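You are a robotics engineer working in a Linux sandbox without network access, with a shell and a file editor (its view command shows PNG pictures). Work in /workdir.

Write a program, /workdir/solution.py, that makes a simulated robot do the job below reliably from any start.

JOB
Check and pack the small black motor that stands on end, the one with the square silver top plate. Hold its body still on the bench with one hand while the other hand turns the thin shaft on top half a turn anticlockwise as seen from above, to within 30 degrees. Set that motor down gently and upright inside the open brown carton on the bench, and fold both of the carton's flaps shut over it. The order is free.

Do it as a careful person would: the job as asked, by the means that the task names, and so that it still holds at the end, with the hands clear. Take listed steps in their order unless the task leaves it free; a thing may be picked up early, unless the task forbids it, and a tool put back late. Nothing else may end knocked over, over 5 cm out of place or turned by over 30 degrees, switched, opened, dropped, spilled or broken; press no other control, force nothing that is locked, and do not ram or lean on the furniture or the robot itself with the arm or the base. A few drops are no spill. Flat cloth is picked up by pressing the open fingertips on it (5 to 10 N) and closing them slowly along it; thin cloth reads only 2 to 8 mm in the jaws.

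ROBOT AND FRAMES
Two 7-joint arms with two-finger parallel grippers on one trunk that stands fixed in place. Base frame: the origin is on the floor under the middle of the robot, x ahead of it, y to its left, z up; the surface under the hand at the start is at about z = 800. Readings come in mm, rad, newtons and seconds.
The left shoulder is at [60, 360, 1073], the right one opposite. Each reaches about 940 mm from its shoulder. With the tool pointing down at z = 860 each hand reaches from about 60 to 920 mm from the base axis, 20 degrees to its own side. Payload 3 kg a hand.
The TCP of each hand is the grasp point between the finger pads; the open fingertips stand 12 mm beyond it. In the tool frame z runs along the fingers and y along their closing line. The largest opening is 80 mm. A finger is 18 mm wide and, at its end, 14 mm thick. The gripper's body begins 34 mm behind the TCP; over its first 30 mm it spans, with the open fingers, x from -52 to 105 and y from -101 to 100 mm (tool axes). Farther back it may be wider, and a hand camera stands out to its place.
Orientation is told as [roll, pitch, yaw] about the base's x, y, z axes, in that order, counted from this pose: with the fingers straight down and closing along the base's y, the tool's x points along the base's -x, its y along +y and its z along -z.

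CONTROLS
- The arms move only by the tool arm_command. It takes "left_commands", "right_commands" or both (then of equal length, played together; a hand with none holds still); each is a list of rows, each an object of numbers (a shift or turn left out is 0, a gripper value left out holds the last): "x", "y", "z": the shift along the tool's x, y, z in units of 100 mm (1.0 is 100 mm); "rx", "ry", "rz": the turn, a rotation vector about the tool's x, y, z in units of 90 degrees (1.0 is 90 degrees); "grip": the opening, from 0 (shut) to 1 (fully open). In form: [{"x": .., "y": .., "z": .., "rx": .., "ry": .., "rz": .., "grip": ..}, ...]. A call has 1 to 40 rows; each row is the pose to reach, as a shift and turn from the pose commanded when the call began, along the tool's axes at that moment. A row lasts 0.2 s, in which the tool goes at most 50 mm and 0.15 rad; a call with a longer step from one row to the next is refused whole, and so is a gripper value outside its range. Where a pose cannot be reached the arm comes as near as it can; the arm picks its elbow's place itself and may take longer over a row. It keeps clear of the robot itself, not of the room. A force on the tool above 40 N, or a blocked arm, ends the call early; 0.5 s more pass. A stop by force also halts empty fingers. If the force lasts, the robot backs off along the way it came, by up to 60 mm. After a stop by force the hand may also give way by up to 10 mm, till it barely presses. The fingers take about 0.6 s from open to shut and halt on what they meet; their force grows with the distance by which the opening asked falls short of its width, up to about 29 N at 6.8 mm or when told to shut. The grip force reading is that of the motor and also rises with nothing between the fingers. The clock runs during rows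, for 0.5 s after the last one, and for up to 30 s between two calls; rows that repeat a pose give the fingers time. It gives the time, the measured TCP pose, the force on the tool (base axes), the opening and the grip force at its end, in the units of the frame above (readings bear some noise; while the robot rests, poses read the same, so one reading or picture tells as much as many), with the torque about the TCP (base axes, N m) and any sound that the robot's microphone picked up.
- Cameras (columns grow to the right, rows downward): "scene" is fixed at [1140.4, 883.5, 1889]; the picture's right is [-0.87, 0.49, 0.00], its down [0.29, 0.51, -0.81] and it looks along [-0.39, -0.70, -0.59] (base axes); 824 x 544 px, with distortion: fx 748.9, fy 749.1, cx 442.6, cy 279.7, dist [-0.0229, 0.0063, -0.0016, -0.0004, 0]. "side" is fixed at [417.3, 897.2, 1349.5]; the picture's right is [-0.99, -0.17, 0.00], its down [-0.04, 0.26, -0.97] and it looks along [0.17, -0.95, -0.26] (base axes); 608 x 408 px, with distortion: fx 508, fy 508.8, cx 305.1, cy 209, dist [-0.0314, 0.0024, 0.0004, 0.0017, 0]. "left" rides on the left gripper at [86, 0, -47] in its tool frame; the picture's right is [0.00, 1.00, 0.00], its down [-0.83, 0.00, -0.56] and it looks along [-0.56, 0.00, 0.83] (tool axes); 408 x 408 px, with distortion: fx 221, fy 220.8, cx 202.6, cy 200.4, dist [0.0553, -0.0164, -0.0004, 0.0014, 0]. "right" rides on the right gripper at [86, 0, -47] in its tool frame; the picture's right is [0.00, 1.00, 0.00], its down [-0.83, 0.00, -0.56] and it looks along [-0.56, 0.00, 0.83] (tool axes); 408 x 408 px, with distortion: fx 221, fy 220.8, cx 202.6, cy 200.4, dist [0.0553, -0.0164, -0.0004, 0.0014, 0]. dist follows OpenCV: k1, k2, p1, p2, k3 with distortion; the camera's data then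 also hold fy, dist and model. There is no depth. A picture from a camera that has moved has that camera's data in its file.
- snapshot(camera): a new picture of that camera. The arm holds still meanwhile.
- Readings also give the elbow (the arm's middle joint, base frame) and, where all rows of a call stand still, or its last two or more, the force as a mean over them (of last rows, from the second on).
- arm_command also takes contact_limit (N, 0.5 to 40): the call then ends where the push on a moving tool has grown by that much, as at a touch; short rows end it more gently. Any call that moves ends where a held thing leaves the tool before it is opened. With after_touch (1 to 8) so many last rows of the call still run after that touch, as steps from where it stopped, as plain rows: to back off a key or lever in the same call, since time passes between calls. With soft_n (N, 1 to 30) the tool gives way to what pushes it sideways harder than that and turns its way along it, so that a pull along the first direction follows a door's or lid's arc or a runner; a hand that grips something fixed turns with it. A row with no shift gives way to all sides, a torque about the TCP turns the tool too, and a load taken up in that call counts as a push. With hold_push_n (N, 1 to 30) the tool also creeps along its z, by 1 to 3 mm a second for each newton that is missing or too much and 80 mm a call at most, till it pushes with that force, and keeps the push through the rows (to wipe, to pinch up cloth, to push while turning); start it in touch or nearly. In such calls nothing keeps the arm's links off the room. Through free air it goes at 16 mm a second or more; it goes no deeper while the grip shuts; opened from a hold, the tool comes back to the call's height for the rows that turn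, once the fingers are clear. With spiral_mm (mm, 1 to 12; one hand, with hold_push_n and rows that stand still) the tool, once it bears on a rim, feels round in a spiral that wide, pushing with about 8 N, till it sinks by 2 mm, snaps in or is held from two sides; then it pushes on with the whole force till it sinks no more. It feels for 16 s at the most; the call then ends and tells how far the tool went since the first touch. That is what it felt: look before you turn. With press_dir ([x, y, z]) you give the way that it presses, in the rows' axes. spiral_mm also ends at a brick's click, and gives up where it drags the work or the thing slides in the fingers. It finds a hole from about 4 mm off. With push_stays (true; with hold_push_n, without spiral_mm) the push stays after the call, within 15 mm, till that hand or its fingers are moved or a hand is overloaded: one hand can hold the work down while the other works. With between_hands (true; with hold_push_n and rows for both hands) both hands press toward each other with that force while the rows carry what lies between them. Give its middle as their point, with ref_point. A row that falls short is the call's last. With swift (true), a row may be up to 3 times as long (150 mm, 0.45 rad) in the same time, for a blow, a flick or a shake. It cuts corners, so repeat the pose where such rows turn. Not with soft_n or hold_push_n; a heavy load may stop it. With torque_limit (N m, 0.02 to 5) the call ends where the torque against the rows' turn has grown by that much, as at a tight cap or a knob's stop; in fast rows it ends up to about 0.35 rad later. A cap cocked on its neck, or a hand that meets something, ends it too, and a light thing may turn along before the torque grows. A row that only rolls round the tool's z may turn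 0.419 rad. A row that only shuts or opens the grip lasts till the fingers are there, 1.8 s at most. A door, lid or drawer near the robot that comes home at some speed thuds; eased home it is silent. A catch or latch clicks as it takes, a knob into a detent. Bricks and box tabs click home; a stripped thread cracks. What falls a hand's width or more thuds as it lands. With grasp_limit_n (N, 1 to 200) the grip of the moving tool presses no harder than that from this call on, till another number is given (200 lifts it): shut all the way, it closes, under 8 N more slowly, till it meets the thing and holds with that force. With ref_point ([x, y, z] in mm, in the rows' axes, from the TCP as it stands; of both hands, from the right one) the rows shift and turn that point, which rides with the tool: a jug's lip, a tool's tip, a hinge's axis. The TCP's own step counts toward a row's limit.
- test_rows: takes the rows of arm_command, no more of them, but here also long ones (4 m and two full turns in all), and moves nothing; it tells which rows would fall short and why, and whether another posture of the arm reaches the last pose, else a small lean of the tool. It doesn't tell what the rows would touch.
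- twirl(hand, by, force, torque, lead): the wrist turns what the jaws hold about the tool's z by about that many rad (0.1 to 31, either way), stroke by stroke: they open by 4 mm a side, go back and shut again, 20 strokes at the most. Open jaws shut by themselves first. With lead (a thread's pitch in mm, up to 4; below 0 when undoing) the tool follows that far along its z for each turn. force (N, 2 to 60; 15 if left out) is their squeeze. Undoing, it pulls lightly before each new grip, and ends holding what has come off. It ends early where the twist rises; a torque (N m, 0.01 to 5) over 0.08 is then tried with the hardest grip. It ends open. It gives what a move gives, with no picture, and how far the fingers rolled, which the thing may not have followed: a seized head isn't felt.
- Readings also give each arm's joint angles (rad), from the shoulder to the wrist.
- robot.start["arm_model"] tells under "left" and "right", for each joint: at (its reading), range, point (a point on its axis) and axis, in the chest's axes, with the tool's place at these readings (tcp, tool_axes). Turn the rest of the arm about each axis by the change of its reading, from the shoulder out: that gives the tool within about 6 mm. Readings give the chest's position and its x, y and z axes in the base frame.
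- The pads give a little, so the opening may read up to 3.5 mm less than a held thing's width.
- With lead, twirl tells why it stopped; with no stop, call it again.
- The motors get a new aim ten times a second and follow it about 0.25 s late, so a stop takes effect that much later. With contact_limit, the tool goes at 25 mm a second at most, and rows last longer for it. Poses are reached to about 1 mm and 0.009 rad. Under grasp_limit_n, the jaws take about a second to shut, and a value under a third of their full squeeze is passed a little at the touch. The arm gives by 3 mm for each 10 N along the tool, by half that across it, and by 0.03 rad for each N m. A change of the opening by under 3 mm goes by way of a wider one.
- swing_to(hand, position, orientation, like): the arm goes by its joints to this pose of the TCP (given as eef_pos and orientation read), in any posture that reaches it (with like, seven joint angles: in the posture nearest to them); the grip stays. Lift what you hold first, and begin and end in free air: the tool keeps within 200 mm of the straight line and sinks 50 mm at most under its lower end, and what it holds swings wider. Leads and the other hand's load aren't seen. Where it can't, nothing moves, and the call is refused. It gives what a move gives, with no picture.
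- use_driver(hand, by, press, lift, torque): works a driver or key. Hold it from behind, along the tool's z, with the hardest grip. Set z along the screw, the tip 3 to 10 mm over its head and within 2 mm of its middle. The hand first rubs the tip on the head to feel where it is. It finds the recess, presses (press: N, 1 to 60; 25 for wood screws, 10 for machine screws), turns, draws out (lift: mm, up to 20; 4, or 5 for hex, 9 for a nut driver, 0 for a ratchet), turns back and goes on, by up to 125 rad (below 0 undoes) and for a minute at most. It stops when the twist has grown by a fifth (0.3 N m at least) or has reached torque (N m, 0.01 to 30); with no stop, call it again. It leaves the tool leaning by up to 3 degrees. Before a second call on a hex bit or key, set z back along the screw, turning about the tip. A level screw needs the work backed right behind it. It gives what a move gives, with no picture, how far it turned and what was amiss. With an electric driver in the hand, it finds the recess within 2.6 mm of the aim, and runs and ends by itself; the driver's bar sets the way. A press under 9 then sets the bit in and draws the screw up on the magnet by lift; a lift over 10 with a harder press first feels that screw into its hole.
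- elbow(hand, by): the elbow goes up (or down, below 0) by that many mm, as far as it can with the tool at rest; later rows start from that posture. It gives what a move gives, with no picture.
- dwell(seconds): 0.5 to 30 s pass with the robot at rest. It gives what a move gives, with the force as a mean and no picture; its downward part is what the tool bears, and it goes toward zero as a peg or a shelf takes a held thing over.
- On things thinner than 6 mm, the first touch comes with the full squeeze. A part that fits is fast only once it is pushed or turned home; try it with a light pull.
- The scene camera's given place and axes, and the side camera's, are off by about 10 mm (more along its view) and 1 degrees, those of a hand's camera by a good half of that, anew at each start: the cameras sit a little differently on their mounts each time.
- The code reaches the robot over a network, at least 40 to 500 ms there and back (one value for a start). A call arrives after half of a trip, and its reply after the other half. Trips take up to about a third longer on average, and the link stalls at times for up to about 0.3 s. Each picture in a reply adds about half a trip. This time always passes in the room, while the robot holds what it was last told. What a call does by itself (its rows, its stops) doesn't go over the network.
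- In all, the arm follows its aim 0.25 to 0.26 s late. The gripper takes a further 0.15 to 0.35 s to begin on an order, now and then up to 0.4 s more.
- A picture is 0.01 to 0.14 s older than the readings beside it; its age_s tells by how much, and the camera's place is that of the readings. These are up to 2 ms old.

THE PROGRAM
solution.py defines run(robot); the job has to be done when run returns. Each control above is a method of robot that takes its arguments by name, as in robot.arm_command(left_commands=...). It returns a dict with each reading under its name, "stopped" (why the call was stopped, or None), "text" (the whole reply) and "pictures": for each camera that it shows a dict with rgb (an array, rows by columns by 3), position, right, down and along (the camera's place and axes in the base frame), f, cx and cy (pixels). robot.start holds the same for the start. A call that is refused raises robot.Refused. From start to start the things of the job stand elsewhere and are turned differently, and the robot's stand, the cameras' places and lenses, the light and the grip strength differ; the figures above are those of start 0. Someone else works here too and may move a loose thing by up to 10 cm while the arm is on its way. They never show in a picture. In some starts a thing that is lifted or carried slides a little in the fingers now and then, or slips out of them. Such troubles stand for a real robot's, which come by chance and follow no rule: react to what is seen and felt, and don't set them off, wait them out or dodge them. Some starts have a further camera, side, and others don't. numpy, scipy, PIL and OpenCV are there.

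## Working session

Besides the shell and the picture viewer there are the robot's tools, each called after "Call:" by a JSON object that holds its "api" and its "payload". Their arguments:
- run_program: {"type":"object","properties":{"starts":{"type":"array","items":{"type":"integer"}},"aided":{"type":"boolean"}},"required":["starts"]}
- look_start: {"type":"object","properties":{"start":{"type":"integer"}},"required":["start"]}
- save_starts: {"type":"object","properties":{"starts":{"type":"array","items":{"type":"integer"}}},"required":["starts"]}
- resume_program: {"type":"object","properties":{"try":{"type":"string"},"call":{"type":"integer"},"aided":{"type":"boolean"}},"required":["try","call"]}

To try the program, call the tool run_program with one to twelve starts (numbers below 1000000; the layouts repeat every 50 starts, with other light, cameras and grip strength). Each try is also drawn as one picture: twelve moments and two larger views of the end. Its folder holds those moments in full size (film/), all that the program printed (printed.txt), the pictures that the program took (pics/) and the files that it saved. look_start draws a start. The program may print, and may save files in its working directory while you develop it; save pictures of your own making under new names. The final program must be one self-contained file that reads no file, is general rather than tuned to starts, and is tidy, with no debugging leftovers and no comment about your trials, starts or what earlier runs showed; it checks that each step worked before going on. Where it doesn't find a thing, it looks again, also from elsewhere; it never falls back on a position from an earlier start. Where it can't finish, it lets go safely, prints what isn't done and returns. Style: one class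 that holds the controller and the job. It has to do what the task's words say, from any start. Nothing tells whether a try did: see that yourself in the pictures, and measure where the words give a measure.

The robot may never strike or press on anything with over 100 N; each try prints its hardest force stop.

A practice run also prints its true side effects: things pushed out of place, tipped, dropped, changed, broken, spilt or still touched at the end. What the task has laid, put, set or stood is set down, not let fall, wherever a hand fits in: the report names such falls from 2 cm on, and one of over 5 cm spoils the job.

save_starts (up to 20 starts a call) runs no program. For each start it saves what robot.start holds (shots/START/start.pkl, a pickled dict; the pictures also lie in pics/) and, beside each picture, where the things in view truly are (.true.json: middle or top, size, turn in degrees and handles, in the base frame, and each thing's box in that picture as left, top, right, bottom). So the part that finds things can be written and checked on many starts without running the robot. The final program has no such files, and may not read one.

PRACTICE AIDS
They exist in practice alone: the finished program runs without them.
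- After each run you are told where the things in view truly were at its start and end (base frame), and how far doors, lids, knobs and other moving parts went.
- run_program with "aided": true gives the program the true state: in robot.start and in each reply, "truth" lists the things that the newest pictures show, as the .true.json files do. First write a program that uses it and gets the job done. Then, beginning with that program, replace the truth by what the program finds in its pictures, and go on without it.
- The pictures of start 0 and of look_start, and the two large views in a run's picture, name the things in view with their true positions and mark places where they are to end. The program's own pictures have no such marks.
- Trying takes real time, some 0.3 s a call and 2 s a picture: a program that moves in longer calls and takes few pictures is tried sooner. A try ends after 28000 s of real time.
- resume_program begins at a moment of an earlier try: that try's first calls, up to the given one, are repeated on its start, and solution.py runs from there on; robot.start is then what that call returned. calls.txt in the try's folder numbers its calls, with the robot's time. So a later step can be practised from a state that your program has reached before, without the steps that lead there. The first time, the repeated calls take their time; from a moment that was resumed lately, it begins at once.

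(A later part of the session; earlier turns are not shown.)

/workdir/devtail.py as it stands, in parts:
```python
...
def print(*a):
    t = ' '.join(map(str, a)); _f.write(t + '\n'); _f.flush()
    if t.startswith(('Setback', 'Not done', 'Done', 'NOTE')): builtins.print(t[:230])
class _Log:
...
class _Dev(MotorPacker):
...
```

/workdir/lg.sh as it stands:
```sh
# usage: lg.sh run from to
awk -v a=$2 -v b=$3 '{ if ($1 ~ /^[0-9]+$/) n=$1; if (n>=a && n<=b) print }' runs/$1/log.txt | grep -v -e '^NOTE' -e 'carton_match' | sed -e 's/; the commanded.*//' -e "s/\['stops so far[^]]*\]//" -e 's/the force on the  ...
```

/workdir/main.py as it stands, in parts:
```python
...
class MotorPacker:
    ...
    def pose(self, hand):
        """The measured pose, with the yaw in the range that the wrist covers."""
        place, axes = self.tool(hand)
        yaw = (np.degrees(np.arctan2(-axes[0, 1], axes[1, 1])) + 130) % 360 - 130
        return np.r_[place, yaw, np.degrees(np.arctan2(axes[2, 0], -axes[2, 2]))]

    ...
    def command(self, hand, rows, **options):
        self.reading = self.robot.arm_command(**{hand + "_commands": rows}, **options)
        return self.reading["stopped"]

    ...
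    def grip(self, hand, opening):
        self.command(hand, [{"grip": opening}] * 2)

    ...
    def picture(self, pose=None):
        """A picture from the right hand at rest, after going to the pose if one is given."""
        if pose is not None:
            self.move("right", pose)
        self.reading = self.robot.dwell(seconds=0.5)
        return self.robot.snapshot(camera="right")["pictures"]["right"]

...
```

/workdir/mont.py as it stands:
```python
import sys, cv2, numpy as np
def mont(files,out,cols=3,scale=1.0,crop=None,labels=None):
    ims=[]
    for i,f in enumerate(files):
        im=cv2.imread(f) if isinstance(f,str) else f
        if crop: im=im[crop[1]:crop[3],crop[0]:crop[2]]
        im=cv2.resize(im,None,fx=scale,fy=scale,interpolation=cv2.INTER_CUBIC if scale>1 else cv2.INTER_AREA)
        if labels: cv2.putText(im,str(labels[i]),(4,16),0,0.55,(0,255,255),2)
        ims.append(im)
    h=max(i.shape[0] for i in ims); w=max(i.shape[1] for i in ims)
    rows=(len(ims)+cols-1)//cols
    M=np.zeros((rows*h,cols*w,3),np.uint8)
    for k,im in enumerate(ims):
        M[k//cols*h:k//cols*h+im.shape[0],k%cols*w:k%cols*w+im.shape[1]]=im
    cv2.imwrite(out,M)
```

View /workdir/runs/013_start19/film.png

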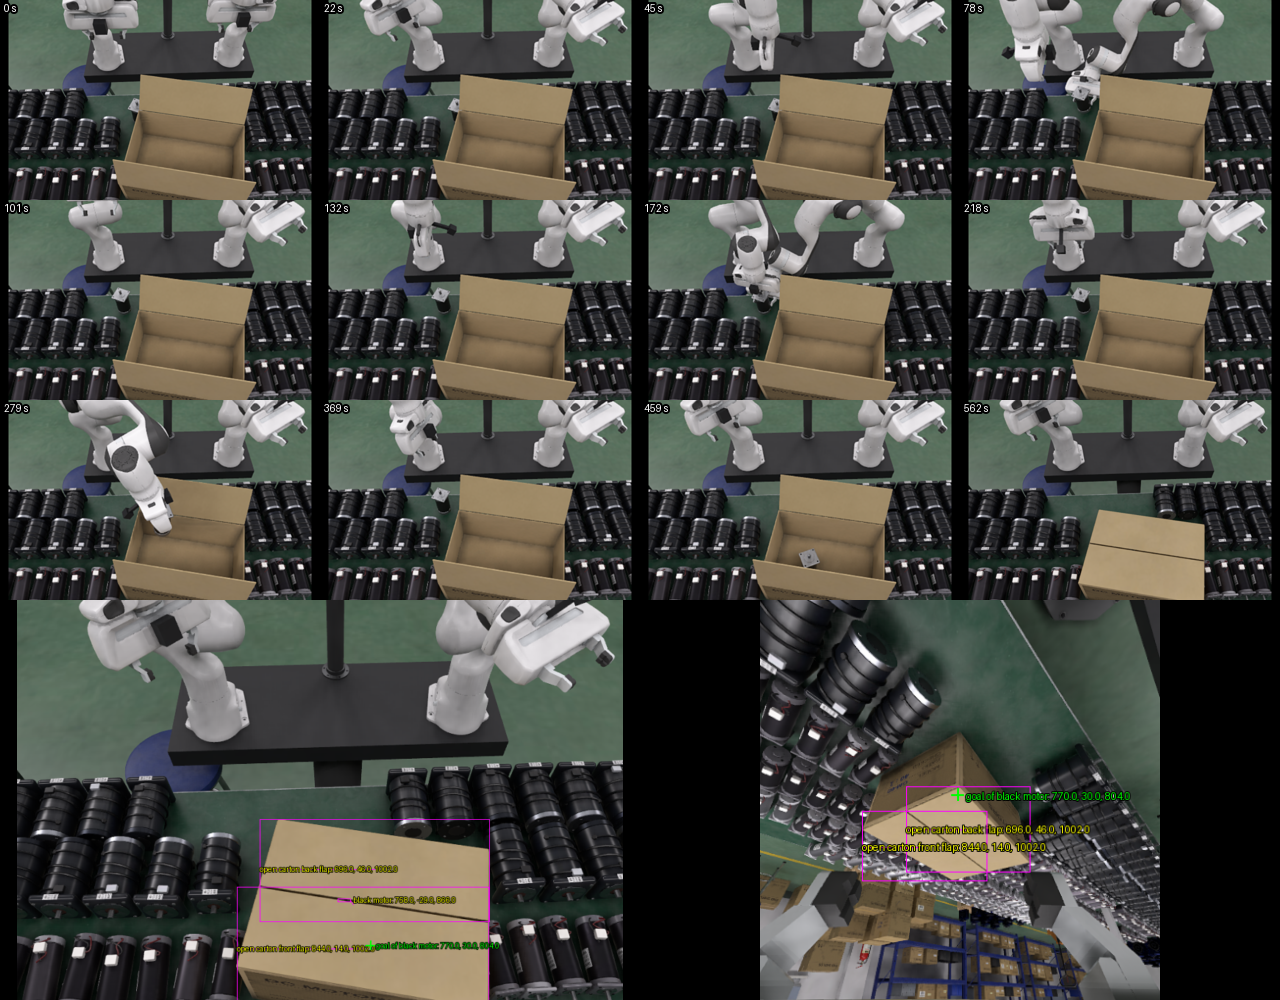

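```bash
cd /workdir; sh lg.sh 013_start19 112 139 200; echo; echo START4; grep -n -e Setback runs/013_start4/log.txt | cut -c1-100;  sh lg.sh 013_start4 26 44 170; sh lg.sh 013_start4 68 78 170;  sh lg.sh 013_start4 102 118 200
```

```text
112 dwell [0.06 -0.11 -0.27] [-0.12 -0.15 0.17] [-0.01 0.01 0.0] 
113 snap 23 [442.0 -236.0 862.0] -114.0 [770.0 30.0 900.0] 78.0
    find_plate [443.2 -236.7 65.7]
114 r 251.4 [442.8 -236.2 920.9] [0.0 -0.3 1.147] F [0.7 0.1 0.2] T [-0.02 0.02 0.0] gap 79.5 q [-0.06 -0.22 0.39 2.79 0.74 0.45 -1.47] 4 
115 r 253.4 [441.4 -236.3 921.3] [0.007 -0.3 1.149] F [-6.1 0.7 2.7] T [0.02 0.26 -0.02] gap 65.7 q [-0.06 -0.22 0.39 2.79 0.74 0.46 -1.47]  
116 r 255.9 [443.7 -237.3 936.9] [-0.002 -0.306 1.152] F [0.5 0.7 -12.4] T [0.0 0.01 -0.05] gap 65.7 q [-0.07 -0.27 0.38 2.78 0.72 0.5 -1.45]  
117 dwell [0.31 -0.16 0.25] [-0.23 0.17 -11.41] [0.02 -0.01 0.02] 
118 dwell [0.04 0.29 -0.3] [-0.06 0.38 -11.56] [0.0 0.0 -0.01] 
119 snap 24 [444.0 -237.0 878.0] -114.0 [770.0 30.0 900.0] 78.0
120 r 261.7 [441.3 -235.8 1153.6] [0.0 -0.302 1.142] F [0.7 1.3 -11.4] T [0.02 -0.01 0.01] gap 65.7 q [-0.16 -0.65 0.31 2.48 0.49 1.16 -1.21]  
121 r 265.4 [612.9 -292.8 1152.6] [-0.003 -0.296 1.843] F [1.1 0.4 -12.4] T [0.05 0.01 -0.02] gap 65.7 q [-0.14 0.02 0.17 1.84 0.29 1.36 -1.89]  
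122 dwell [-0.01 -0.01 -0.15] [0.09 -0.31 -11.26] [-0.03 0.02 0.03] 
123 snap 25 [613.0 -293.0 1094.0] -74.0 [770.0 30.0 804.0] 78.0
124 r 273.7 [657.1 -149.0 1150.7] [0.007 -0.3 1.84] F [-0.1 -0.6 -11.5] T [-0.03 0.02 0.01] gap 65.7 q [0.01 0.24 0.28 1.58 0.24 1.34 -1.62] 6 
125 r 278.9 [686.7 -52.0 1152.3] [-0.003 -0.305 1.843] F [-0.8 0.5 -11.9] T [-0.02 -0.01 0.01] gap 65.7 q [0.14 0.45 0.32 1.29 0.17 1.37 -1.45] 6 ["stopped in row 11 (right hand): TOUCH
Setback: the right hand was stopped: stopped in row 11 (right hand): TOUCH
126 r 283.2 [539.3 -267.3 1153.2] [0.0 -0.302 1.532] F [-0.3 -0.6 -11.0] T [0.03 -0.02 0.01] gap 65.7 q [-0.13 -0.26 0.2 2.16 0.37 1.23 -1.6]  
127 r 287.4 [441.1 -234.9 939.4] [0.002 -0.297 1.152] F [-3.6 -1.1 7.0] T [-0.17 -0.35 -0.06] gap 52.6 q [-0.02 -0.28 0.34 2.79 0.68 0.51 -1.41]  ['stops so far: 1 the hardest at 40 N' 'stopped in row
Setback: the right hand was stopped: stopped in row 17 (right hand): the force on the tool passed its limit at 40 N (the readings are from after the stop)
128 r 291.9 [555.1 -276.2 1152.9] [-0.001 -0.299 1.609] F [0.3 -0.6 -0.1] T [-0.03 0.01 0.04] gap 52.6 q [-0.11 -0.2 0.16 2.09 0.35 1.26 -1.67]  
129 r 296.2 [442.1 -233.9 939.5] [0.0 -0.304 1.154] F [0.5 0.0 -0.2] T [0.0 -0.03 0.02] gap 52.6 q [-0.03 -0.27 0.35 2.78 0.7 0.51 -1.43]  ['stops so far: 2 the hardest at 40 N' 'stopped in row 18 (ri
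Setback: the right hand was stopped: stopped in row 18 (right hand): the force on the tool passed its limit at 40 N (the readings are from after the stop)
130 r 300.7 [557.3 -273.1 1152.0] [0.0 -0.3 1.607] F [-0.2 -0.7 0.5] T [-0.01 0.02 0.01] gap 52.6 q [-0.12 -0.19 0.18 2.09 0.35 1.25 -1.67]  
131 r 305.0 [442.9 -238.1 939.3] [0.002 -0.305 1.15] F [-0.4 -0.2 0.4] T [-0.01 0.0 0.01] gap 52.6 q [-0.04 -0.27 0.35 2.78 0.7 0.51 -1.44]  ['stops so far: 3 the hardest at 40 N' 'stopped in row 18 (
Setback: the right hand was stopped: stopped in row 18 (right hand): the force on the tool passed its limit at 40 N (the readings are from after the stop)
132 r 309.5 [553.4 -274.1 1151.6] [-0.003 -0.3 1.612] F [0.0 0.0 -1.3] T [0.03 -0.01 -0.03] gap 52.6 q [-0.13 -0.2 0.18 2.1 0.35 1.25 -1.68]  
133 r 313.8 [444.1 -235.5 939.6] [0.0 -0.308 1.148] F [-2.8 0.4 7.0] T [-0.06 -0.03 -0.04] gap 52.6 q [-0.05 -0.27 0.37 2.78 0.71 0.51 -1.44]  
134 r 314.9 [444.0 -235.6 939.7] [0.002 -0.305 1.147] F [-1.1 -1.0 0.7] T [-0.01 0.01 -0.03] gap 52.7 q [-0.05 -0.27 0.37 2.78 0.7 0.51 -1.44] 5 ['stops so far: 3 the hardest at 40 N' "stopped in row 
135 dwell [0.08 0.04 -0.01] [-0.03 -0.23 0.54] [0.02 -0.05 0.0] 
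136 r 317.6 [444.1 -235.5 939.7] [0.004 -0.307 1.148] F [0.3 0.1 0.1] T [-0.05 0.03 -0.02] gap 79.7 q [-0.05 -0.27 0.37 2.78 0.7 0.51 -1.44]  
137 r 318.7 [444.1 -235.5 939.7] [0.004 -0.307 1.148] F [-0.8 0.0 0.7] T [-0.02 0.02 0.0] gap 79.7 q [-0.05 -0.27 0.37 2.78 0.7 0.51 -1.44]  
138 r 321.2 [442.2 -235.9 1009.3] [0.0 -0.298 1.149] F [-0.7 -0.7 -0.9] T [0.0 0.0 0.02] gap 79.7 q [-0.08 -0.46 0.35 2.73 0.59 0.74 -1.32]  
139 r 323.3 [444.0 -238.2 1224.3] [-0.002 -0.3 1.147] F [-0.4 0.7 0.7] T [-0.01 -0.01 0.0] gap 79.7 q [-0.15 -0.64 0.26 2.31 0.43 1.32 -1.16]  

START4
114:Setback: the motor is not between the fingers.
172:Setback: the right hand was stopped: stopped in row 10 (right hand): the held thing left the too
305:Setback: the right hand was stopped: stopped in row 19 (right hand): the force on the tool chang
333:Setback: the right hand falls short of its pose.
26 r 61.8 [527.1 -370.7 1222.2] [0.002 0.0 1.569] F [0.1 0.4 -1.2] T [0.01 -0.01 -0.01] gap 79.9 q [0.12 -0.3 -0.12 2.0 -0.04 1.44 -1.56]  
    plan left 0.8 s [(42 35) (17 71) (10 77) (30 87) (15 89)] [[397.0 -200.0 1222.0 167.0 80.0] [409.0 -203.0 867.0 167.0 80.0] [481.0 -220.0 857.0 167.0 80.0] [481.0 -22
27 swing l 65.8 [397.0 -200.3 1221.7] [0.009 1.396 2.918] F [0.2 1.0 1.0] T [-0.02 -0.02 -0.08] gap 79.7 q [0.72 0.01 0.5 2.02 -1.68 0.97 -1.14]  
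28 l 70.6 [409.8 -202.6 867.2] [0.011 1.396 2.92] F [0.0 0.1 -0.5] T [0.0 0.01 0.04] gap 79.7 q [0.9 0.67 0.35 2.02 -2.13 1.3 -0.53]  
29 dwell [-0.11 0.01 -0.17] [-0.14 0.15 -0.02] [0.02 -0.01 0.02] 
30 snap 7 [487.0 -221.0 862.0] 134.0 [820.0 80.0 804.0] 78.0
    find_plate [487.0 -221.0 44.6]
31 l 77.0 [481.5 -220.2 856.4] [0.009 1.396 2.918] F [0.7 0.3 0.0] T [0.0 -0.01 0.05] gap 79.7 q [0.86 0.78 0.29 1.84 -2.21 1.19 -0.57] 4 
32 l 79.2 [481.7 -219.9 856.6] [-0.022 1.396 2.885] F [0.2 -0.5 -0.5] T [-0.2 0.0 -0.08] gap 62.4 q [0.86 0.77 0.29 1.84 -2.2 1.19 -0.57]  
33 swing r 83.2 [487.2 -221.6 1222.1] [-0.004 -0.001 -0.234] F [-0.5 -0.9 -0.9] T [0.01 -0.01 0.02] gap 79.9 q [0.23 -0.35 0.07 2.05 0.02 1.44 0.53]  
34 r 85.2 [487.3 -221.6 1222.1] [-0.004 -0.001 -0.234] F [-0.2 1.3 0.2] T [0.0 0.02 0.0] gap 27.9 q [0.23 -0.35 0.07 2.05 0.02 1.44 0.53]  
35 r 88.5 [486.6 -220.5 1007.9] [0.005 0.0 -0.234] F [0.7 0.6 0.1] T [-0.01 -0.01 -0.02] gap 27.9 q [0.22 -0.22 0.09 2.48 0.03 0.87 0.52]  
36 r 92.1 [487.9 -221.5 947.3] [-0.003 0.0 -0.234] F [0.7 -0.3 0.0] T [-0.02 0.01 0.02] gap 27.9 q [0.22 -0.1 0.1 2.54 0.01 0.7 0.54] 4 
37 r 94.2 [487.9 -221.5 947.5] [-0.002 -0.002 -0.234] F [0.1 -0.9 -0.1] T [0.0 0.03 0.03] gap 9.6 q [0.22 -0.1 0.1 2.54 0.01 0.7 0.54]  
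38 r 102.4 [487.2 -221.6 947.4] [0.002 -0.005 2.909] F [-3.0 0.6 -0.7] T [0.04 -0.01 -0.01] gap 9.0 q [0.38 -0.1 -0.06 2.54 -0.01 0.7 -2.59]  
39 r 104.2 [488.0 -221.6 947.8] [0.002 -0.004 2.904] F [0.1 -0.1 -0.2] T [-0.01 0.0 0.01] gap 28.1 q [0.38 -0.1 -0.06 2.54 -0.01 0.7 -2.58]  
40 r 105.9 [486.8 -221.7 1007.9] [0.0 0.0 2.911] F [0.3 0.3 -1.0] T [0.02 -0.02 -0.02] gap 28.1 q [0.38 -0.22 -0.06 2.48 -0.02 0.87 -2.59]  
41 r 110.5 [527.3 -372.6 1220.9] [0.004 -0.005 1.574] F [1.2 -0.4 -0.7] T [0.02 0.01 0.01] gap 28.1 q [0.1 -0.29 -0.11 2.0 -0.03 1.44 -1.58]  
42 l 112.2 [481.4 -220.3 856.7] [-0.021 1.395 2.887] F [-0.4 0.9 0.1] T [0.02 0.0 0.01] gap 79.9 q [0.86 0.77 0.28 1.83 -2.2 1.19 -0.57]  
43 l 114.3 [409.6 -203.9 867.6] [-0.016 1.396 2.899] F [-0.2 -0.6 -0.6] T [0.05 -0.01 0.01] gap 79.9 q [0.9 0.67 0.35 2.01 -2.12 1.3 -0.54]  
44 l 117.2 [396.7 -198.3 1222.1] [0.028 1.396 2.939] F [-0.4 0.0 -0.2] T [0.03 -0.02 0.01] gap 79.9 q [0.79 0.0 0.42 2.02 -1.67 0.97 -1.13]  
68 swing r 173.2 [486.8 -222.4 1222.0] [0.003 -0.381 0.77] F [-0.2 -0.6 -0.2] T [-0.02 0.0 -0.01] gap 80.1 q [0.1 -0.55 0.11 2.33 0.3 1.06 -0.67]  
69 r 176.6 [488.0 -222.8 1012.3] [-0.009 -0.377 0.773] F [-0.9 -0.7 1.0] T [0.01 0.0 -0.02] gap 80.1 q [0.2 -0.34 0.11 2.7 0.44 0.47 -0.83]  
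70 dwell [0.0 0.17 0.14] [0.13 0.09 -0.2] [0.03 0.0 0.01] 
71 snap 15 [487.0 -222.0 862.0] 134.0 [820.0 80.0 804.0] 78.0
    find_plate [487.3 -221.6 44.1]
72 r 183.7 [486.4 -221.5 921.4] [0.005 -0.379 0.768] F [0.1 -0.2 -0.4] T [-0.02 -0.04 -0.01] gap 80.1 q [0.34 -0.09 0.04 2.72 0.77 0.22 -1.12] 4 
73 r 185.9 [486.3 -221.6 921.5] [0.005 -0.379 0.768] F [0.0 0.9 0.6] T [0.01 0.02 0.0] gap 0.1 q [0.34 -0.09 0.04 2.72 0.77 0.22 -1.12]  
Setback: the motor is not between the fingers.
74 r 187.7 [486.3 -221.6 921.5] [0.005 -0.379 0.768] F [0.6 0.1 0.5] T [0.03 0.02 0.01] gap 28.0 q [0.34 -0.09 0.04 2.72 0.77 0.22 -1.12]  
75 r 189.9 [487.0 -221.5 1012.7] [0.0 -0.384 0.77] F [0.1 -0.6 -0.7] T [-0.03 0.04 0.01] gap 28.0 q [0.21 -0.34 0.1 2.7 0.45 0.47 -0.83]  
76 r 192.2 [486.9 -222.9 1222.3] [0.0 -0.373 0.766] F [-0.1 0.4 -0.3] T [0.0 -0.04 0.01] gap 28.0 q [0.11 -0.55 0.11 2.32 0.29 1.06 -0.65]  
77 r 194.4 [487.0 -222.7 1222.0] [0.0 -0.373 0.768] F [0.2 0.9 0.2] T [-0.01 0.01 0.01] gap 79.5 q [0.11 -0.55 0.11 2.32 0.29 1.06 -0.65]  
78 swing r 198.4 [399.5 -250.1 1330.2] [-0.004 0.595 3.14] F [0.7 -0.1 0.8] T [-0.01 0.0 -0.03] gap 79.5 q [0.27 -0.92 0.09 2.37 -0.13 1.12 -2.78]  
102 snap 23 [447.0 -291.0 862.0] 128.0 [820.0 80.0 804.0] 78.0
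    find_plate [447.2 -292.0 38.0]
103 r 256.1 [447.3 -291.8 923.0] [-0.004 -0.367 0.663] F [0.3 0.4 0.2] T [0.02 -0.04 0.01] gap 79.5 q [0.12 -0.25 0.14 2.88 0.81 0.24 -1.17] 4 
104 r 258.4 [447.0 -291.5 923.0] [-0.007 -0.366 0.665] F [0.1 -0.8 0.3] T [0.02 -0.01 0.05] gap 66.0 q [0.12 -0.25 0.14 2.88 0.81 0.23 -1.17]  
105 r 261.1 [447.3 -291.9 937.9] [0.004 -0.37 0.66] F [-1.5 0.3 -11.9] T [-0.01 0.0 0.01] gap 66.0 q [0.09 -0.3 0.15 2.88 0.74 0.29 -1.11]  
106 dwell [0.07 0.02 0.12] [-0.1 -0.28 -11.65] [0.01 -0.02 -0.01] 
107 dwell [-0.04 -0.28 0.24] [-0.12 -0.41 -11.61] [-0.01 0.04 -0.03] 
108 snap 24 [447.0 -291.0 877.0] 128.0 [820.0 80.0 804.0] 78.0
109 r 267.6 [446.5 -291.3 1097.2] [-0.002 -0.374 0.662] F [-1.0 -0.3 0.2] T [-0.04 -0.03 -0.04] gap 0.0 q [-0.09 -0.69 0.2 2.72 0.45 0.82 -0.84]  ['stopped in row 10 (right hand): the held thing left 
Setback: the right hand was stopped: stopped in row 10 (right hand): the held thing left the tool
110 r 269.4 [447.2 -291.5 1096.5] [-0.002 -0.374 0.662] F [0.1 -0.1 -0.2] T [-0.03 -0.01 0.01] gap 28.2 q [-0.09 -0.69 0.2 2.72 0.45 0.82 -0.84]  
111 r 271.6 [447.6 -290.9 1011.7] [0.004 -0.368 0.659] F [-0.4 0.1 0.0] T [-0.03 0.01 0.0] gap 28.2 q [-0.03 -0.53 0.2 2.84 0.54 0.56 -0.92]  
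112 r 274.0 [446.9 -292.0 1221.5] [0.0 -0.372 0.66] F [1.1 0.0 -0.2] T [-0.03 0.03 0.04] gap 28.2 q [-0.12 -0.73 0.16 2.44 0.36 1.15 -0.75]  
113 r 276.0 [447.0 -292.1 1221.7] [0.0 -0.372 0.662] F [-0.4 0.0 0.6] T [-0.02 -0.01 0.01] gap 79.7 q [-0.12 -0.73 0.16 2.44 0.36 1.15 -0.75]  
114 swing r 279.9 [399.4 -249.8 1329.9] [0.002 0.597 -3.142] F [0.2 -0.2 -0.6] T [0.03 0.0 -0.03] gap 79.7 q [0.27 -0.92 0.09 2.37 -0.13 1.12 -2.78]  
115 dwell [-0.11 -0.04 0.1] [0.11 0.07 -0.13] [0.02 -0.03 0.03] 
116 snap 25 [448.0 -291.0 862.0] 128.0 [820.0 80.0 804.0] 78.0
117 r 285.5 [690.0 -38.2 1369.8] [0.002 0.59 -3.137] F [-0.4 -0.4 -0.4] T [0.05 -0.01 0.0] gap 79.7 q [0.31 0.29 0.31 1.12 -0.42 1.26 -2.53]  
118 dwell [0.25 -0.12 0.1] [-0.08 0.12 0.07] [0.03 -0.01 -0.01] 
```

```bash
cd /workdir; grep -B4 -A2 Setback runs/013_start16/log.txt | grep -v NOTE| sed -e 's/, / /g' -e 's/the force on the tool changed by as much as was asked.*/TOUCH/' | cut -c1-190; echo 4; grep -B3 -A1 Setback runs/013_start4/log.txt | tail -12| grep -v NOTE| sed -e 's/, / /g' -e 's/the force on the tool changed by as much as was asked.*/TOUCH/' | cut -c1-250;  echo 38; grep -B2 -A0 Setback runs/013_start38/log.txt | grep -v NOTE| sed -e 's/, / /g' -e 's/the force on the tool changed by as much as was asked.*/TOUCH/' | cut -c1-190; echo 33; sh lg.sh 013_start33 86 112 200
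```

```text
85 snap 18 [689.0 -45.0 1095.0] 114.0 [770.0 30.0 900.0] 78.0
    carton_match 0.864
86 arm_c r 190.9 [721.9 -40.0 1054.1] [-0.002 -0.22 2.0] F [-0.4 -0.1 -11.4] T [-0.03 -0.02 0.03] gap 66.0 q [0.2 0.66 0.3 1.2 0.04 1.31 -1.57] 6 
87 arm_c r 192.1 [721.6 -39.7 1049.4] [0.0 -0.22 1.99] F [-0.6 -0.3 -12.7] T [0.0 0.02 -0.02] gap 66.0 q [0.2 0.66 0.3 1.21 0.04 1.3 -1.57] 6 ["stopped in row 2 (right hand): TOUCH
Setback: the right hand was stopped: stopped in row 2 (right hand): TOUCH
88 arm_c r 196.9 [587.0 -286.2 1153.4] [0.0 -0.213 1.989] F [0.6 -0.9 -11.8] T [0.01 0.0 0.02] gap 66.0 q [-0.12 -0.05 0.18 1.91 0.21 1.36 -1.98]  
89 arm_c r 201.7 [443.6 -370.3 937.0] [0.0 -0.216 1.574] F [0.8 0.3 -11.7] T [-0.03 0.0 0.0] gap 66.0 q [-0.17 -0.25 0.09 2.73 0.37 0.71 -1.94]  
4
--
204 arm_c r 508.6 [930.2 -122.4 1145.8] [-0.009 1.019 -3.107] F [-0.7 -0.6 -0.6] T [-0.06 0.0 -0.02] gap 0.0 q [0.47 0.86 -0.35 1.04 -0.09 0.28 -2.72] 6 ["stopped in row 19 (right hand): TOUCH
205 arm_c r 510.4 [930.4 -122.1 1207.0] [0.011 1.017 -3.093] F [-0.6 0.3 0.1] T [-0.02 0.01 0.04] gap 0.0 q [0.44 0.85 -0.31 0.89 -0.1 0.44 -2.76]  
206 arm_c r 511.7 [930.4 -122.4 1221.8] [-0.007 1.021 -3.107] F [0.1 -0.1 0.9] T [-0.03 0.01 0.02] gap 0.0 q [0.43 0.86 -0.3 0.84 -0.09 0.47 -2.77]  
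Setback: the right hand was stopped: stopped in row 19 (right hand): TOUCH
207 arm_c r 513.7 [930.4 -122.3 1221.8] [-0.007 1.021 -3.107] F [0.2 -0.1 -0.2] T [0.02 -0.01 0.01] gap 79.7 q [0.43 0.86 -0.3 0.84 -0.09 0.47 -2.77]  
--
225 arm_c r 564.5 [814.0 -99.0 1078.2] [-0.003 0.295 -3.114] F [0.8 -0.3 0.3] T [0.0 0.0 0.01] gap 0.2 q [0.47 0.69 -0.19 1.13 0.04 1.04 -2.84]  
226 arm_c r 566.5 [812.8 -98.6 1200.1] [0.005 0.307 -3.112] F [-0.1 0.0 0.2] T [-0.01 -0.02 -0.03] gap 0.2 q [0.42 0.85 -0.18 0.54 0.04 1.46 -2.84]  ['right hand out of reach approached as far as the arm can: row 4 (row 4: the arm is stretched; short
Setback: the right hand falls short of its pose.
227 arm_c r 568.5 [812.8 -98.6 1199.9] [0.007 0.307 -3.112] F [-0.3 -0.1 0.8] T [-0.01 0.01 0.05] gap 79.8 q [0.42 0.85 -0.18 0.54 0.04 1.46 -2.84]  
38
129 snap 26 [607.0 123.0 1095.0] 106.0 [670.0 130.0 900.0] 78.0
    carton_match 0.0
Setback: the carton is no longer where it was seen.
--
    find_plate [363.2 -147.2 62.5]
168 arm_c r 347.4 [363.2 -147.4 965.6] [0.004 -0.234 1.089] F [0.8 0.3 0.7] T [0.05 0.01 -0.03] gap 80.0 q [0.09 -0.52 0.57 2.87 0.69 0.62 -1.0] 4 ["stopped in row 12 (right hand): TOUCH
Setback: the right hand was stopped: stopped in row 12 (right hand): TOUCH
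--
211 snap 45 [596.0 117.0 1092.0] -151.0 [670.0 130.0 900.0] 78.0
    carton_match 0.0
Setback: the carton is no longer where it was seen.
--
264 snap 56 [618.0 73.0 1093.0] 123.0 [670.0 130.0 900.0] 78.0
    carton_match 0.0
Setback: the carton is no longer where it was seen.
--
316 snap 67 [638.0 75.0 1092.0] -162.0 [670.0 130.0 900.0] 78.0
    carton_match 0.0
Setback: the carton is no longer where it was seen.
--
366 snap 78 [603.0 127.0 1090.0] 8.0 [670.0 130.0 900.0] 78.0
    carton_match 0.0
Setback: the carton is no longer where it was seen.
33
86 r 226.1 [776.6 -62.0 1052.7] [-0.009 -0.383 1.705] F [0.6 0.5 -11.1] T [-0.02 -0.01 -0.01] gap 65.9 q [0.22 0.76 0.16 1.04 0.28 1.27 -1.45] 6 
87 r 231.3 [796.6 -69.9 956.3] [0.005 -0.384 1.7] F [-0.3 0.1 -11.3] T [-0.01 0.03 -0.01] gap 65.9 q [0.2 0.92 0.16 1.01 0.27 1.17 -1.5] 6 
88 r 236.1 [797.5 -69.5 924.8] [0.004 -0.382 1.7] F [0.1 0.4 -9.5] T [-0.03 -0.03 -0.03] gap 65.9 q [0.2 0.95 0.16 1.03 0.27 1.12 -1.52] 5 ["stopped in row 19 (right hand): TOUCH
89 dwell [-0.04 -0.07 -0.09] [0.48 0.21 -9.2] [-0.06 -0.13 0.01] 
90 r 239.1 [796.2 -70.3 924.9] [-0.003 -0.386 1.703] F [0.7 0.4 -5.6] T [-0.06 0.01 -0.01] gap 65.9 q [0.2 0.94 0.17 1.05 0.28 1.1 -1.53]  
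91 dwell [0.03 -0.28 -0.07] [1.21 0.37 -5.66] [-0.07 0.06 0.0] 
92 r 242.0 [796.5 -70.0 924.7] [0.0 -0.384 1.702] F [1.2 -0.1 -1.2] T [-0.1 0.12 -0.03] gap 65.9 q [0.2 0.95 0.16 1.04 0.27 1.11 -1.52]  
93 dwell [0.05 -0.07 -0.22] [1.29 0.51 -0.23] [-0.12 0.11 0.03] 
94 r 246.1 [796.6 -69.9 924.9] [0.002 -0.384 1.702] F [-0.3 -0.4 0.1] T [0.0 0.0 -0.01] gap 80.0 q [0.2 0.95 0.17 1.04 0.27 1.11 -1.52]  
95 r 249.9 [752.6 -51.1 1149.0] [0.002 -0.382 1.702] F [-0.1 0.6 -0.1] T [0.02 -0.03 0.01] gap 80.0 q [0.22 0.71 0.2 0.9 0.25 1.46 -1.35]  
96 dwell [0.07 0.03 -0.26] [-0.26 0.09 -0.04] [0.01 0.0 -0.03] 
97 snap 19 [797.0 -70.0 866.0] 98.0 [820.0 -20.0 900.0] 78.0
    find_plate None
98 r 253.5 [752.7 -51.2 1148.7] [0.002 -0.384 1.702] F [0.8 -0.8 0.5] T [0.04 -0.02 0.02] gap 80.0 q [0.22 0.71 0.2 0.9 0.25 1.46 -1.36]  
99 r 257.9 [663.2 -343.9 1150.4] [-0.006 -0.389 1.705] F [-0.5 -0.2 0.0] T [0.0 0.01 0.02] gap 80.0 q [-0.17 0.17 0.09 1.66 0.37 1.4 -1.87]  
100 r 259.4 [659.3 -336.8 1222.9] [0.001 -0.381 1.702] F [-0.3 0.7 0.2] T [0.05 -0.02 0.0] gap 80.0 q [-0.17 0.17 0.09 1.48 0.36 1.58 -1.79]  
Setback: the motor is not seen upright in the carton.
101 r 260.9 [659.4 -336.7 1222.6] [0.001 -0.381 1.702] F [-0.3 -0.1 -0.4] T [-0.01 0.03 0.0] gap 80.0 q [-0.17 0.17 0.09 1.48 0.36 1.58 -1.79]  
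102 swing r 263.8 [399.6 -249.7 1329.9] [0.004 0.599 -3.136] F [-0.3 -0.7 -1.3] T [-0.01 0.0 0.0] gap 80.0 q [0.25 -0.92 0.1 2.38 -0.12 1.12 -2.79]  
103 dwell [-0.3 0.04 -0.01] [0.18 -0.18 0.06] [0.01 -0.01 0.02] 
104 snap 20 [797.0 -70.0 866.0] 98.0 [820.0 -20.0 804.0] 78.0
105 r 269.5 [691.5 -40.7 1369.6] [0.005 0.59 -3.142] F [-0.1 0.3 -0.5] T [0.03 0.0 0.01] gap 80.0 q [0.27 0.29 0.35 1.12 -0.44 1.26 -2.52]  
106 dwell [0.05 -0.13 0.09] [-0.09 0.11 0.23] [0.02 -0.01 -0.01] 
107 snap 21 [797.0 -70.0 866.0] 98.0 [820.0 -20.0 804.0] 78.0
108 r 277.1 [429.9 -300.2 1280.1] [0.001 -0.265 0.786] F [0.3 0.3 0.9] T [-0.04 0.02 -0.01] gap 80.0 q [-0.03 -0.69 0.07 2.23 0.23 1.41 -0.78]  
109 dwell [0.13 0.01 -0.13] [0.32 0.24 -0.02] [-0.01 0.01 -0.02] 
110 snap 22 [797.0 -70.0 866.0] 98.0 [820.0 -20.0 804.0] 78.0
    find_plate [799.2 -68.6 7.4]
111 r 283.9 [715.1 -119.9 1232.4] [-0.002 -0.059 2.61] F [-0.7 -0.2 -0.4] T [0.02 -0.01 0.01] gap 80.0 q [0.29 0.78 0.16 0.47 -0.07 1.93 -2.23]  ['right hand out of reach approached as far as the arm 
Setback: the right hand falls short of its pose.
112 r 285.2 [715.0 -120.4 1232.6] [-0.002 -0.059 2.61] F [-0.7 -0.6 0.1] T [-0.02 0.04 0.02] gap 80.0 q [0.28 0.78 0.16 0.47 -0.06 1.93 -2.23]  
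```

```bash
cd /workdir; cat > t3.py <<'E'
import pickle,sys,cv2,numpy as np
from mont import mont
ims=[];lab=[]
for a in sys.argv[1:]:
    r,ks=a.split(':'); P=pickle.load(open(f'runs/{r}/pics.pkl','rb'))
    for k in ks.split(','):
        ims.append(P[int(k)][1]['rgb'][...,::-1].copy()); lab.append(f'{r[4:]} {k}')
mont(ims,'v/a.png',4,0.8,labels=lab)
E
grep snap runs/013_start38/log.txt | sed -n '22,30p'; python3 t3.py 013_start19:24,25 013_start33:16,17,18,19 013_start38:24,25
```

```text
108 snap 21 [361.0, -148.0, 862.0] 62.0 [670.0, 130.0, 804.0] 78.0
111 snap 22 [361.0, -148.0, 862.0] 62.0 [670.0, 130.0, 804.0] 78.0
115 snap 23 [361.0, -148.0, 862.0] 62.0 [670.0, 130.0, 900.0] 78.0
121 snap 24 [362.0, -149.0, 879.0] 62.0 [670.0, 130.0, 900.0] 78.0
125 snap 25 [586.0, -209.0, 1092.0] 105.0 [670.0, 130.0, 900.0] 78.0
129 snap 26 [607.0, 123.0, 1095.0] 106.0 [670.0, 130.0, 900.0] 78.0
145 snap 27 [362.0, -147.0, 862.0] 62.0 [670.0, 130.0, 804.0] 78.0
148 snap 28 [362.0, -147.0, 862.0] 62.0 [670.0, 130.0, 804.0] 78.0
151 snap 29 [362.0, -147.0, 862.0] 62.0 [670.0, 130.0, 804.0] 78.0
```

View /workdir/v/a.png

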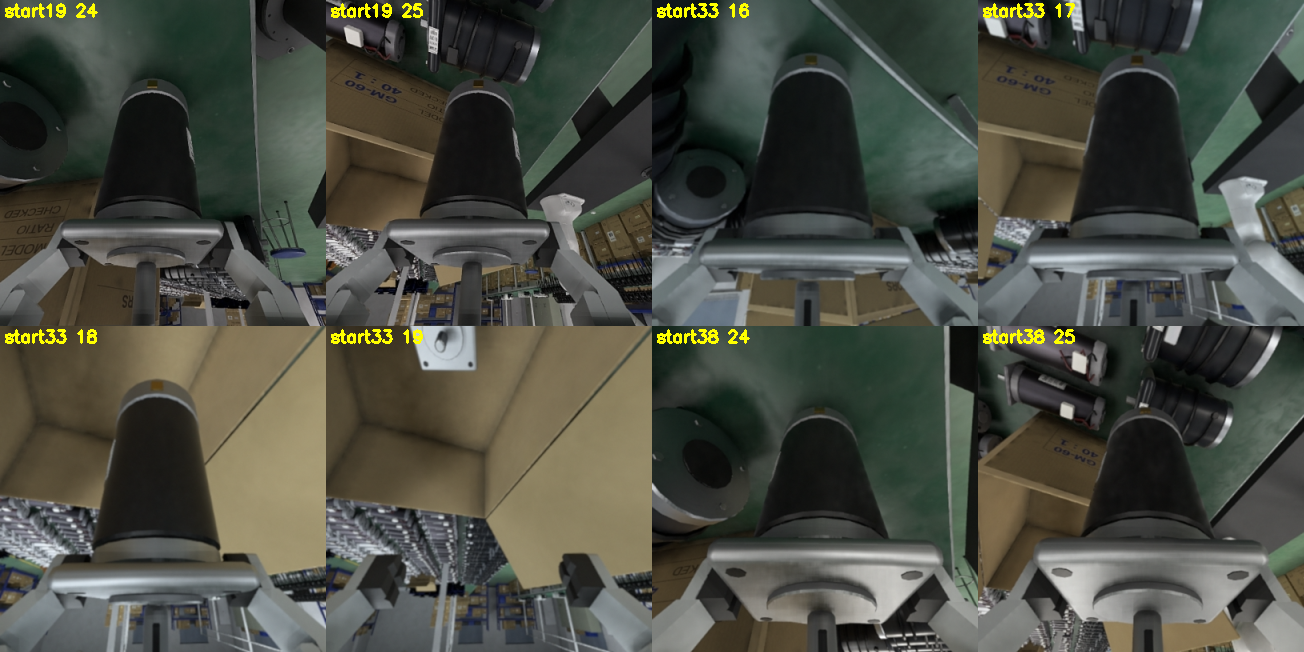

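```bash
cd /workdir; grep -c thud runs/01[23]*/log.txt runs/012*/printed.txt; sh lg.sh 013_start16 74 92 150 | grep -v dwell; sh lg.sh 013_start3 31 39 150; cat main.py devtail.py > solution.py; cat >> solution.py <<'E'
def run(robot):
    global _f
    _f = open('log.txt', 'w'); log = _Log(robot)
    import pickle
    st=dict(robot.start); st['arm_model']=ARM; log.start=st
    j=_Dev(log)
    def look(tag):
        j.picture(); t=log.truth
        builtins.print(tag, j.pose('right').round(1), t['black motor'].get('centre'), t['black motor'].get('yaw'), t['black motor'].get('tilt'), t['black motor shaft'].get('now'), j.reading['right_mean force'], j.reading['right_wrist_torque'], j.reading['right_finger_gap'])
    look('start')
    if j.reading['right_finger_gap']<20:
        for k in range(6):
            j.command('right',[{'rz':-a/90} for a in (5,10,15,20,25,30)]); look(k)
        j.grip('right',.35); look('open')
    else:
        builtins.print(log.truth['black motor'])
    pickle.dump(log.pics, open('pics.pkl', 'wb'))
E
python3 - <<'E'
import pickle
d=pickle.load(open('/workdir/shots/0/start.pkl','rb'))
open('/workdir/arm.txt','w').write('ARM='+repr(d['arm_model'])+'\n')
E
cat arm.txt >> solution.py
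```

```text
runs/013_start16/log.txt:1
runs/013_start19/log.txt:2
runs/013_start3/log.txt:1
runs/013_start33/log.txt:0
runs/013_start38/log.txt:0
runs/013_start4/log.txt:0
runs/012_start0/printed.txt:1
74 r 163.3 [440.4 -370.9 935.8] [0.007 -0.216 1.571] F [0.7 0.2 -10.8] T [-0.01 0.0 0.01] gap 66.0 q [-0.17 -0.25 0.09 2.74 0.36 0.72 -1.94]  
77 snap 16 [439.0 -370.0 878.0] 90.0 [770.0 30.0 804.0] 78.0
78 r 168.7 [442.3 -370.2 1153.2] [-0.002 -0.217 1.573] F [-0.9 0.8 -11.6] T [-0.02 0.02 0.03] gap 66.0 q [-0.24 -0.55 0.09 2.4 0.27 1.34 -1.8]  
79 r 171.3 [585.1 -285.3 1150.5] [-0.002 -0.222 1.992] F [0.3 0.1 -12.0] T [-0.04 -0.02 0.0] gap 66.0 q [-0.11 -0.06 0.17 1.92 0.22 1.36 -1.98]  
81 snap 17 [584.0 -285.0 1092.0] 114.0 [770.0 30.0 804.0] 78.0
82 r 178.8 [640.3 -161.2 1151.3] [0.007 -0.218 1.99] F [0.2 0.2 -11.0] T [0.0 -0.02 -0.07] gap 66.0 q [0.02 0.19 0.27 1.62 0.17 1.37 -1.74] 6 
83 r 184.7 [689.8 -45.8 1153.1] [-0.002 -0.22 1.991] F [-1.1 -0.3 -11.7] T [-0.01 0.01 0.0] gap 66.0 q [0.19 0.52 0.31 1.17 0.07 1.47 -1.54] 6 
85 snap 18 [689.0 -45.0 1095.0] 114.0 [770.0 30.0 900.0] 78.0
86 r 190.9 [721.9 -40.0 1054.1] [-0.002 -0.22 2.0] F [-0.4 -0.1 -11.4] T [-0.03 -0.02 0.03] gap 66.0 q [0.2 0.66 0.3 1.2 0.04 1.31 -1.57] 6 
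87 r 192.1 [721.6 -39.7 1049.4] [0.0 -0.22 1.99] F [-0.6 -0.3 -12.7] T [0.0 0.02 -0.02] gap 66.0 q [0.2 0.66 0.3 1.21 0.04 1.3 -1.57] 6 ["stopped in r
Setback: the right hand was stopped: stopped in row 2 (right hand): TOUCH
88 r 196.9 [587.0 -286.2 1153.4] [0.0 -0.213 1.989] F [0.6 -0.9 -11.8] T [0.01 0.0 0.02] gap 66.0 q [-0.12 -0.05 0.18 1.91 0.21 1.36 -1.98]  
89 r 201.7 [443.6 -370.3 937.0] [0.0 -0.216 1.574] F [0.8 0.3 -11.7] T [-0.03 0.0 0.0] gap 66.0 q [-0.17 -0.25 0.09 2.73 0.37 0.71 -1.94]  
90 r 203.9 [441.2 -369.8 925.6] [-0.002 -0.216 1.574] F [-0.7 1.1 -9.0] T [0.05 0.02 0.0] gap 66.0 q [-0.16 -0.22 0.09 2.74 0.38 0.67 -1.96] 5 ["stopp
92 r 206.2 [441.2 -369.9 925.6] [-0.002 -0.218 1.574] F [-1.4 0.3 -3.1] T [0.07 -0.05 0.0] gap 66.0 q [-0.16 -0.22 0.09 2.74 0.38 0.67 -1.96]  
31 l 64.3 [343.9 -241.6 858.6] [-0.007 1.396 2.475] F [0.3 -0.2 0.8] T [-0.02 -0.01 0.01] gap 80.0 q [1.52 0.63 -0.27 2.07 -2.38 0.94 -0.2] 4 
32 l 66.2 [344.7 -241.3 858.7] [0.0 1.396 2.484] F [-0.3 0.6 -0.6] T [-0.06 -0.04 -0.2] gap 62.0 q [1.52 0.62 -0.27 2.07 -2.38 0.94 -0.2]  
33 swing r 70.4 [350.5 -245.6 1222.0] [0.0 -0.001 -0.656] F [0.5 0.2 -0.4] T [-0.04 0.01 0.03] gap 79.9 q [0.24 -0.78 0.09 2.37 0.06 1.55 0.96]  
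34 r 72.0 [350.6 -245.6 1222.1] [0.0 -0.001 -0.656] F [0.2 -0.3 -0.4] T [-0.01 -0.02 0.02] gap 27.9 q [0.24 -0.78 0.09 2.37 0.06 1.55 0.96]  
35 r 74.9 [349.6 -246.1 1007.0] [-0.002 -0.001 -0.656] F [-0.2 0.5 0.0] T [-0.01 -0.06 0.0] gap 27.9 q [0.24 -0.7 0.14 2.88 0.11 0.96 0.95]  
36 r 78.1 [350.9 -242.4 949.3] [0.0 -0.001 -0.656] F [0.2 0.2 0.0] T [0.02 -0.03 -0.02] gap 27.9 q [0.24 -0.55 0.17 2.95 0.13 0.74 0.95] 4 
37 r 79.4 [349.9 -243.9 948.8] [-0.002 0.004 -0.663] F [-2.7 -4.8 0.1] T [-0.09 0.03 -0.02] gap 9.6 q [0.24 -0.55 0.17 2.95 0.13 0.74 0.95]  
38 r 87.2 [351.1 -245.7 948.7] [0.001 0.0 2.482] F [1.4 -4.7 0.2] T [0.05 0.08 0.0] gap 9.2 q [0.81 -0.6 -0.52 2.94 -0.41 0.79 -1.82]  
39 r 89.0 [351.2 -245.3 948.5] [0.0 -0.004 2.482] F [-1.1 0.7 0.3] T [0.02 -0.02 0.01] gap 28.1 q [0.81 -0.6 -0.52 2.94 -0.41 0.79 -1.82]  
```

Call:
{"api": "resume_program", "payload": {"try": "runs/013_start4", "call": 37, "aided": true}}

```text
start 4: the program ran to its end; ended at 127 s after 23 calls; force stops 0; side effects: motor is still touched; picture: runs/014_start4/film.png
truly, at the start (base frame, mm): black motor middle [487.0, -221.0, 862.0], turned 134.0 degrees; black motor shaft middle [487.0, -221.0, 940.0], turned to 0.0 degrees (shut 0.0, open 360.0); open carton top [820.0, 80.0, 804.0], turned 78.0 degrees; open carton back flap middle [637.0, 119.0, 1066.0], turned to 120.1 degrees (shut 0.0, open 190.0); open carton front flap middle [955.0, 51.0, 1075.0], turned to 80.0 degrees (shut 0.0, open 190.0)
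truly, at the end (base frame, mm): black motor middle [487.0, -222.0, 862.0], turned 134.0 degrees; black motor shaft middle [487.0, -222.0, 940.0], turned to 189.3 degrees (shut 0.0, open 360.0); open carton top [820.0, 80.0, 804.0], turned 78.0 degrees; open carton back flap middle [637.0, 119.0, 1066.0], turned to 120.1 degrees (shut 0.0, open 190.0); open carton front flap middle [955.0, 51.0, 1075.0], turned to 80.0 degrees (shut 0.0, open 190.0); brake motor middle [673.0, -238.0, 849.0], turned -1.0 degrees; brake motor middle [491.0, -420.0, 849.0], turned -180.0 degrees; brake motor middle [680.0, -346.0, 849.0], turned -3.0 degrees; brake motor middle [675.0, -454.0, 849.0], turned 1.0 degrees; brake motor middle [492.0, -524.0, 849.0], turned -179.0 degrees; brake motor middle [672.0, -562.0, 849.0], turned 0.0 degrees; slim motor middle [890.0, -276.0, 833.0], turned -4.0 degrees; brake motor middle [489.0, -628.0, 849.0], turned -178.0 degrees; slim motor middle [890.0, -350.0, 833.0], turned 3.0 degrees; brake motor middle [491.0, 204.0, 849.0], turned 180.0 degrees; slim motor middle [887.0, -425.0, 833.0], turned 1.0 degrees
truly, parts that move: black motor shaft turns from 0 (shut) to 360 (open) degrees: 0 at the start, 0 to 189.6 on the way, 189.3 at the end; open carton back flap turns from 0 (shut) to 190 (open) degrees: 120.1 at the start, 120.1 to 120.1 on the way, 120.1 at the end; open carton front flap turns from 0 (shut) to 190 (open) degrees: 80 at the start, 80 to 80 on the way, 80 at the end
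start [ 4.880e+02 -2.214e+02  9.475e+02 -1.340e+01 -1.000e-01] [487.0, -221.0, 862.0] 134.0 0 0.0 [-0.01, -0.23, 0.1] [0.0, 0.05, -0.01] 9.5
0 [ 4.879e+02 -2.215e+02  9.476e+02  1.640e+01 -1.000e-01] [487.0, -221.0, 863.0] 134.0 0 30.0 [0.66, 3.32, 0.0] [0.03, -0.04, -0.01] 9.5
1 [ 4.876e+02 -2.213e+02  9.476e+02  4.650e+01  1.000e-01] [487.0, -222.0, 863.0] 134.0 0 61.1 [0.36, 3.72, -0.01] [0.06, 0.01, -0.02] 9.5
2 [ 4.877e+02 -2.211e+02  9.477e+02  7.670e+01  1.000e-01] [487.0, -222.0, 863.0] 134.0 0 92.4 [-2.51, 4.01, -0.2] [0.03, 0.03, -0.03] 9.4
3 [ 4.875e+02 -2.213e+02  9.476e+02  1.064e+02  1.000e-01] [487.0, -222.0, 863.0] 134.0 0 128.9 [-2.49, 1.17, 0.11] [0.02, -0.06, -0.02] 9.1
4 [ 487.3 -221.4  947.5  136.6    0. ] [487.0, -222.0, 863.0] 134.0 0 159.3 [-2.91, 0.59, -0.12] [0.08, 0.06, 0.0] 9.1
5 [ 4.872e+02 -2.216e+02  9.475e+02  1.667e+02 -2.000e-01] [487.0, -222.0, 863.0] 134.0 0 189.6 [-3.07, 0.75, -0.09] [0.02, -0.05, -0.01] 9.1
open [ 4.881e+02 -2.215e+02  9.484e+02  1.664e+02 -1.000e-01] [487.0, -222.0, 862.0] 134.0 0 189.3 [0.01, 0.12, 0.04] [-0.01, 0.0, -0.02] 28.2
```

Call:
{"api": "resume_program", "payload": {"try": "runs/013_start19", "call": 126, "aided": true}}

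```text
start 19: the program ran to its end; ended at 285 s after 2 calls; force stops 0; side effects: motor is still touched; picture: runs/015_start19/film.png
truly, at the start (base frame, mm): black motor middle [505.0, -159.0, 862.0], turned -114.0 degrees; black motor shaft middle [505.0, -159.0, 940.0], turned to 0.0 degrees (shut 0.0, open 360.0); open carton top [770.0, 30.0, 804.0], turned 78.0 degrees; open carton back flap middle [587.0, 69.0, 1066.0], turned to 120.1 degrees (shut 0.0, open 190.0); open carton front flap middle [905.0, 1.0, 1075.0], turned to 80.0 degrees (shut 0.0, open 190.0)
truly, at the end (base frame, mm): black motor middle [540.0, -268.0, 1090.0], turned -92.0 degrees; black motor shaft middle [539.0, -268.0, 1168.0], turned to 178.7 degrees (shut 0.0, open 360.0); open carton top [770.0, 30.0, 804.0], turned 78.0 degrees; open carton back flap middle [587.0, 69.0, 1066.0], turned to 120.1 degrees (shut 0.0, open 190.0); open carton front flap middle [905.0, 1.0, 1075.0], turned to 80.0 degrees (shut 0.0, open 190.0); brake motor middle [623.0, -288.0, 849.0], turned -1.0 degrees; brake motor middle [630.0, -396.0, 849.0], turned -3.0 degrees; brake motor middle [441.0, -470.0, 849.0], turned -180.0 degrees; brake motor middle [625.0, -504.0, 849.0], turned 1.0 degrees; slim motor middle [832.0, -251.0, 833.0], turned -6.0 degrees; slim motor middle [840.0, -326.0, 833.0], turned -4.0 degrees; brake motor middle [442.0, -574.0, 849.0], turned -179.0 degrees
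truly, parts that move: black motor shaft turns from 0 (shut) to 360 (open) degrees: 0 at the start, -0.2 to 178.7 on the way, 178.7 at the end; open carton back flap turns from 0 (shut) to 190 (open) degrees: 120.1 at the start, 120.1 to 120.1 on the way, 120.1 at the end; open carton front flap turns from 0 (shut) to 190 (open) degrees: 80 at the start, 80 to 80 on the way, 80 at the end
start [ 539.6 -267.3 1153.3   87.9  -17.3] [540.0, -268.0, 1090.0] -92.0 0 178.7 [-0.08, -0.16, -11.46] [0.01, -0.03, 0.03] 66.0
{'name': 'black motor', 'centre': [540.0, -268.0, 1090.0], 'size': [66.0, 66.0, 125.0], 'yaw': -92.0, 'tilt': 0, 'foot_top_z': [1028.0, 1153.0]}
```

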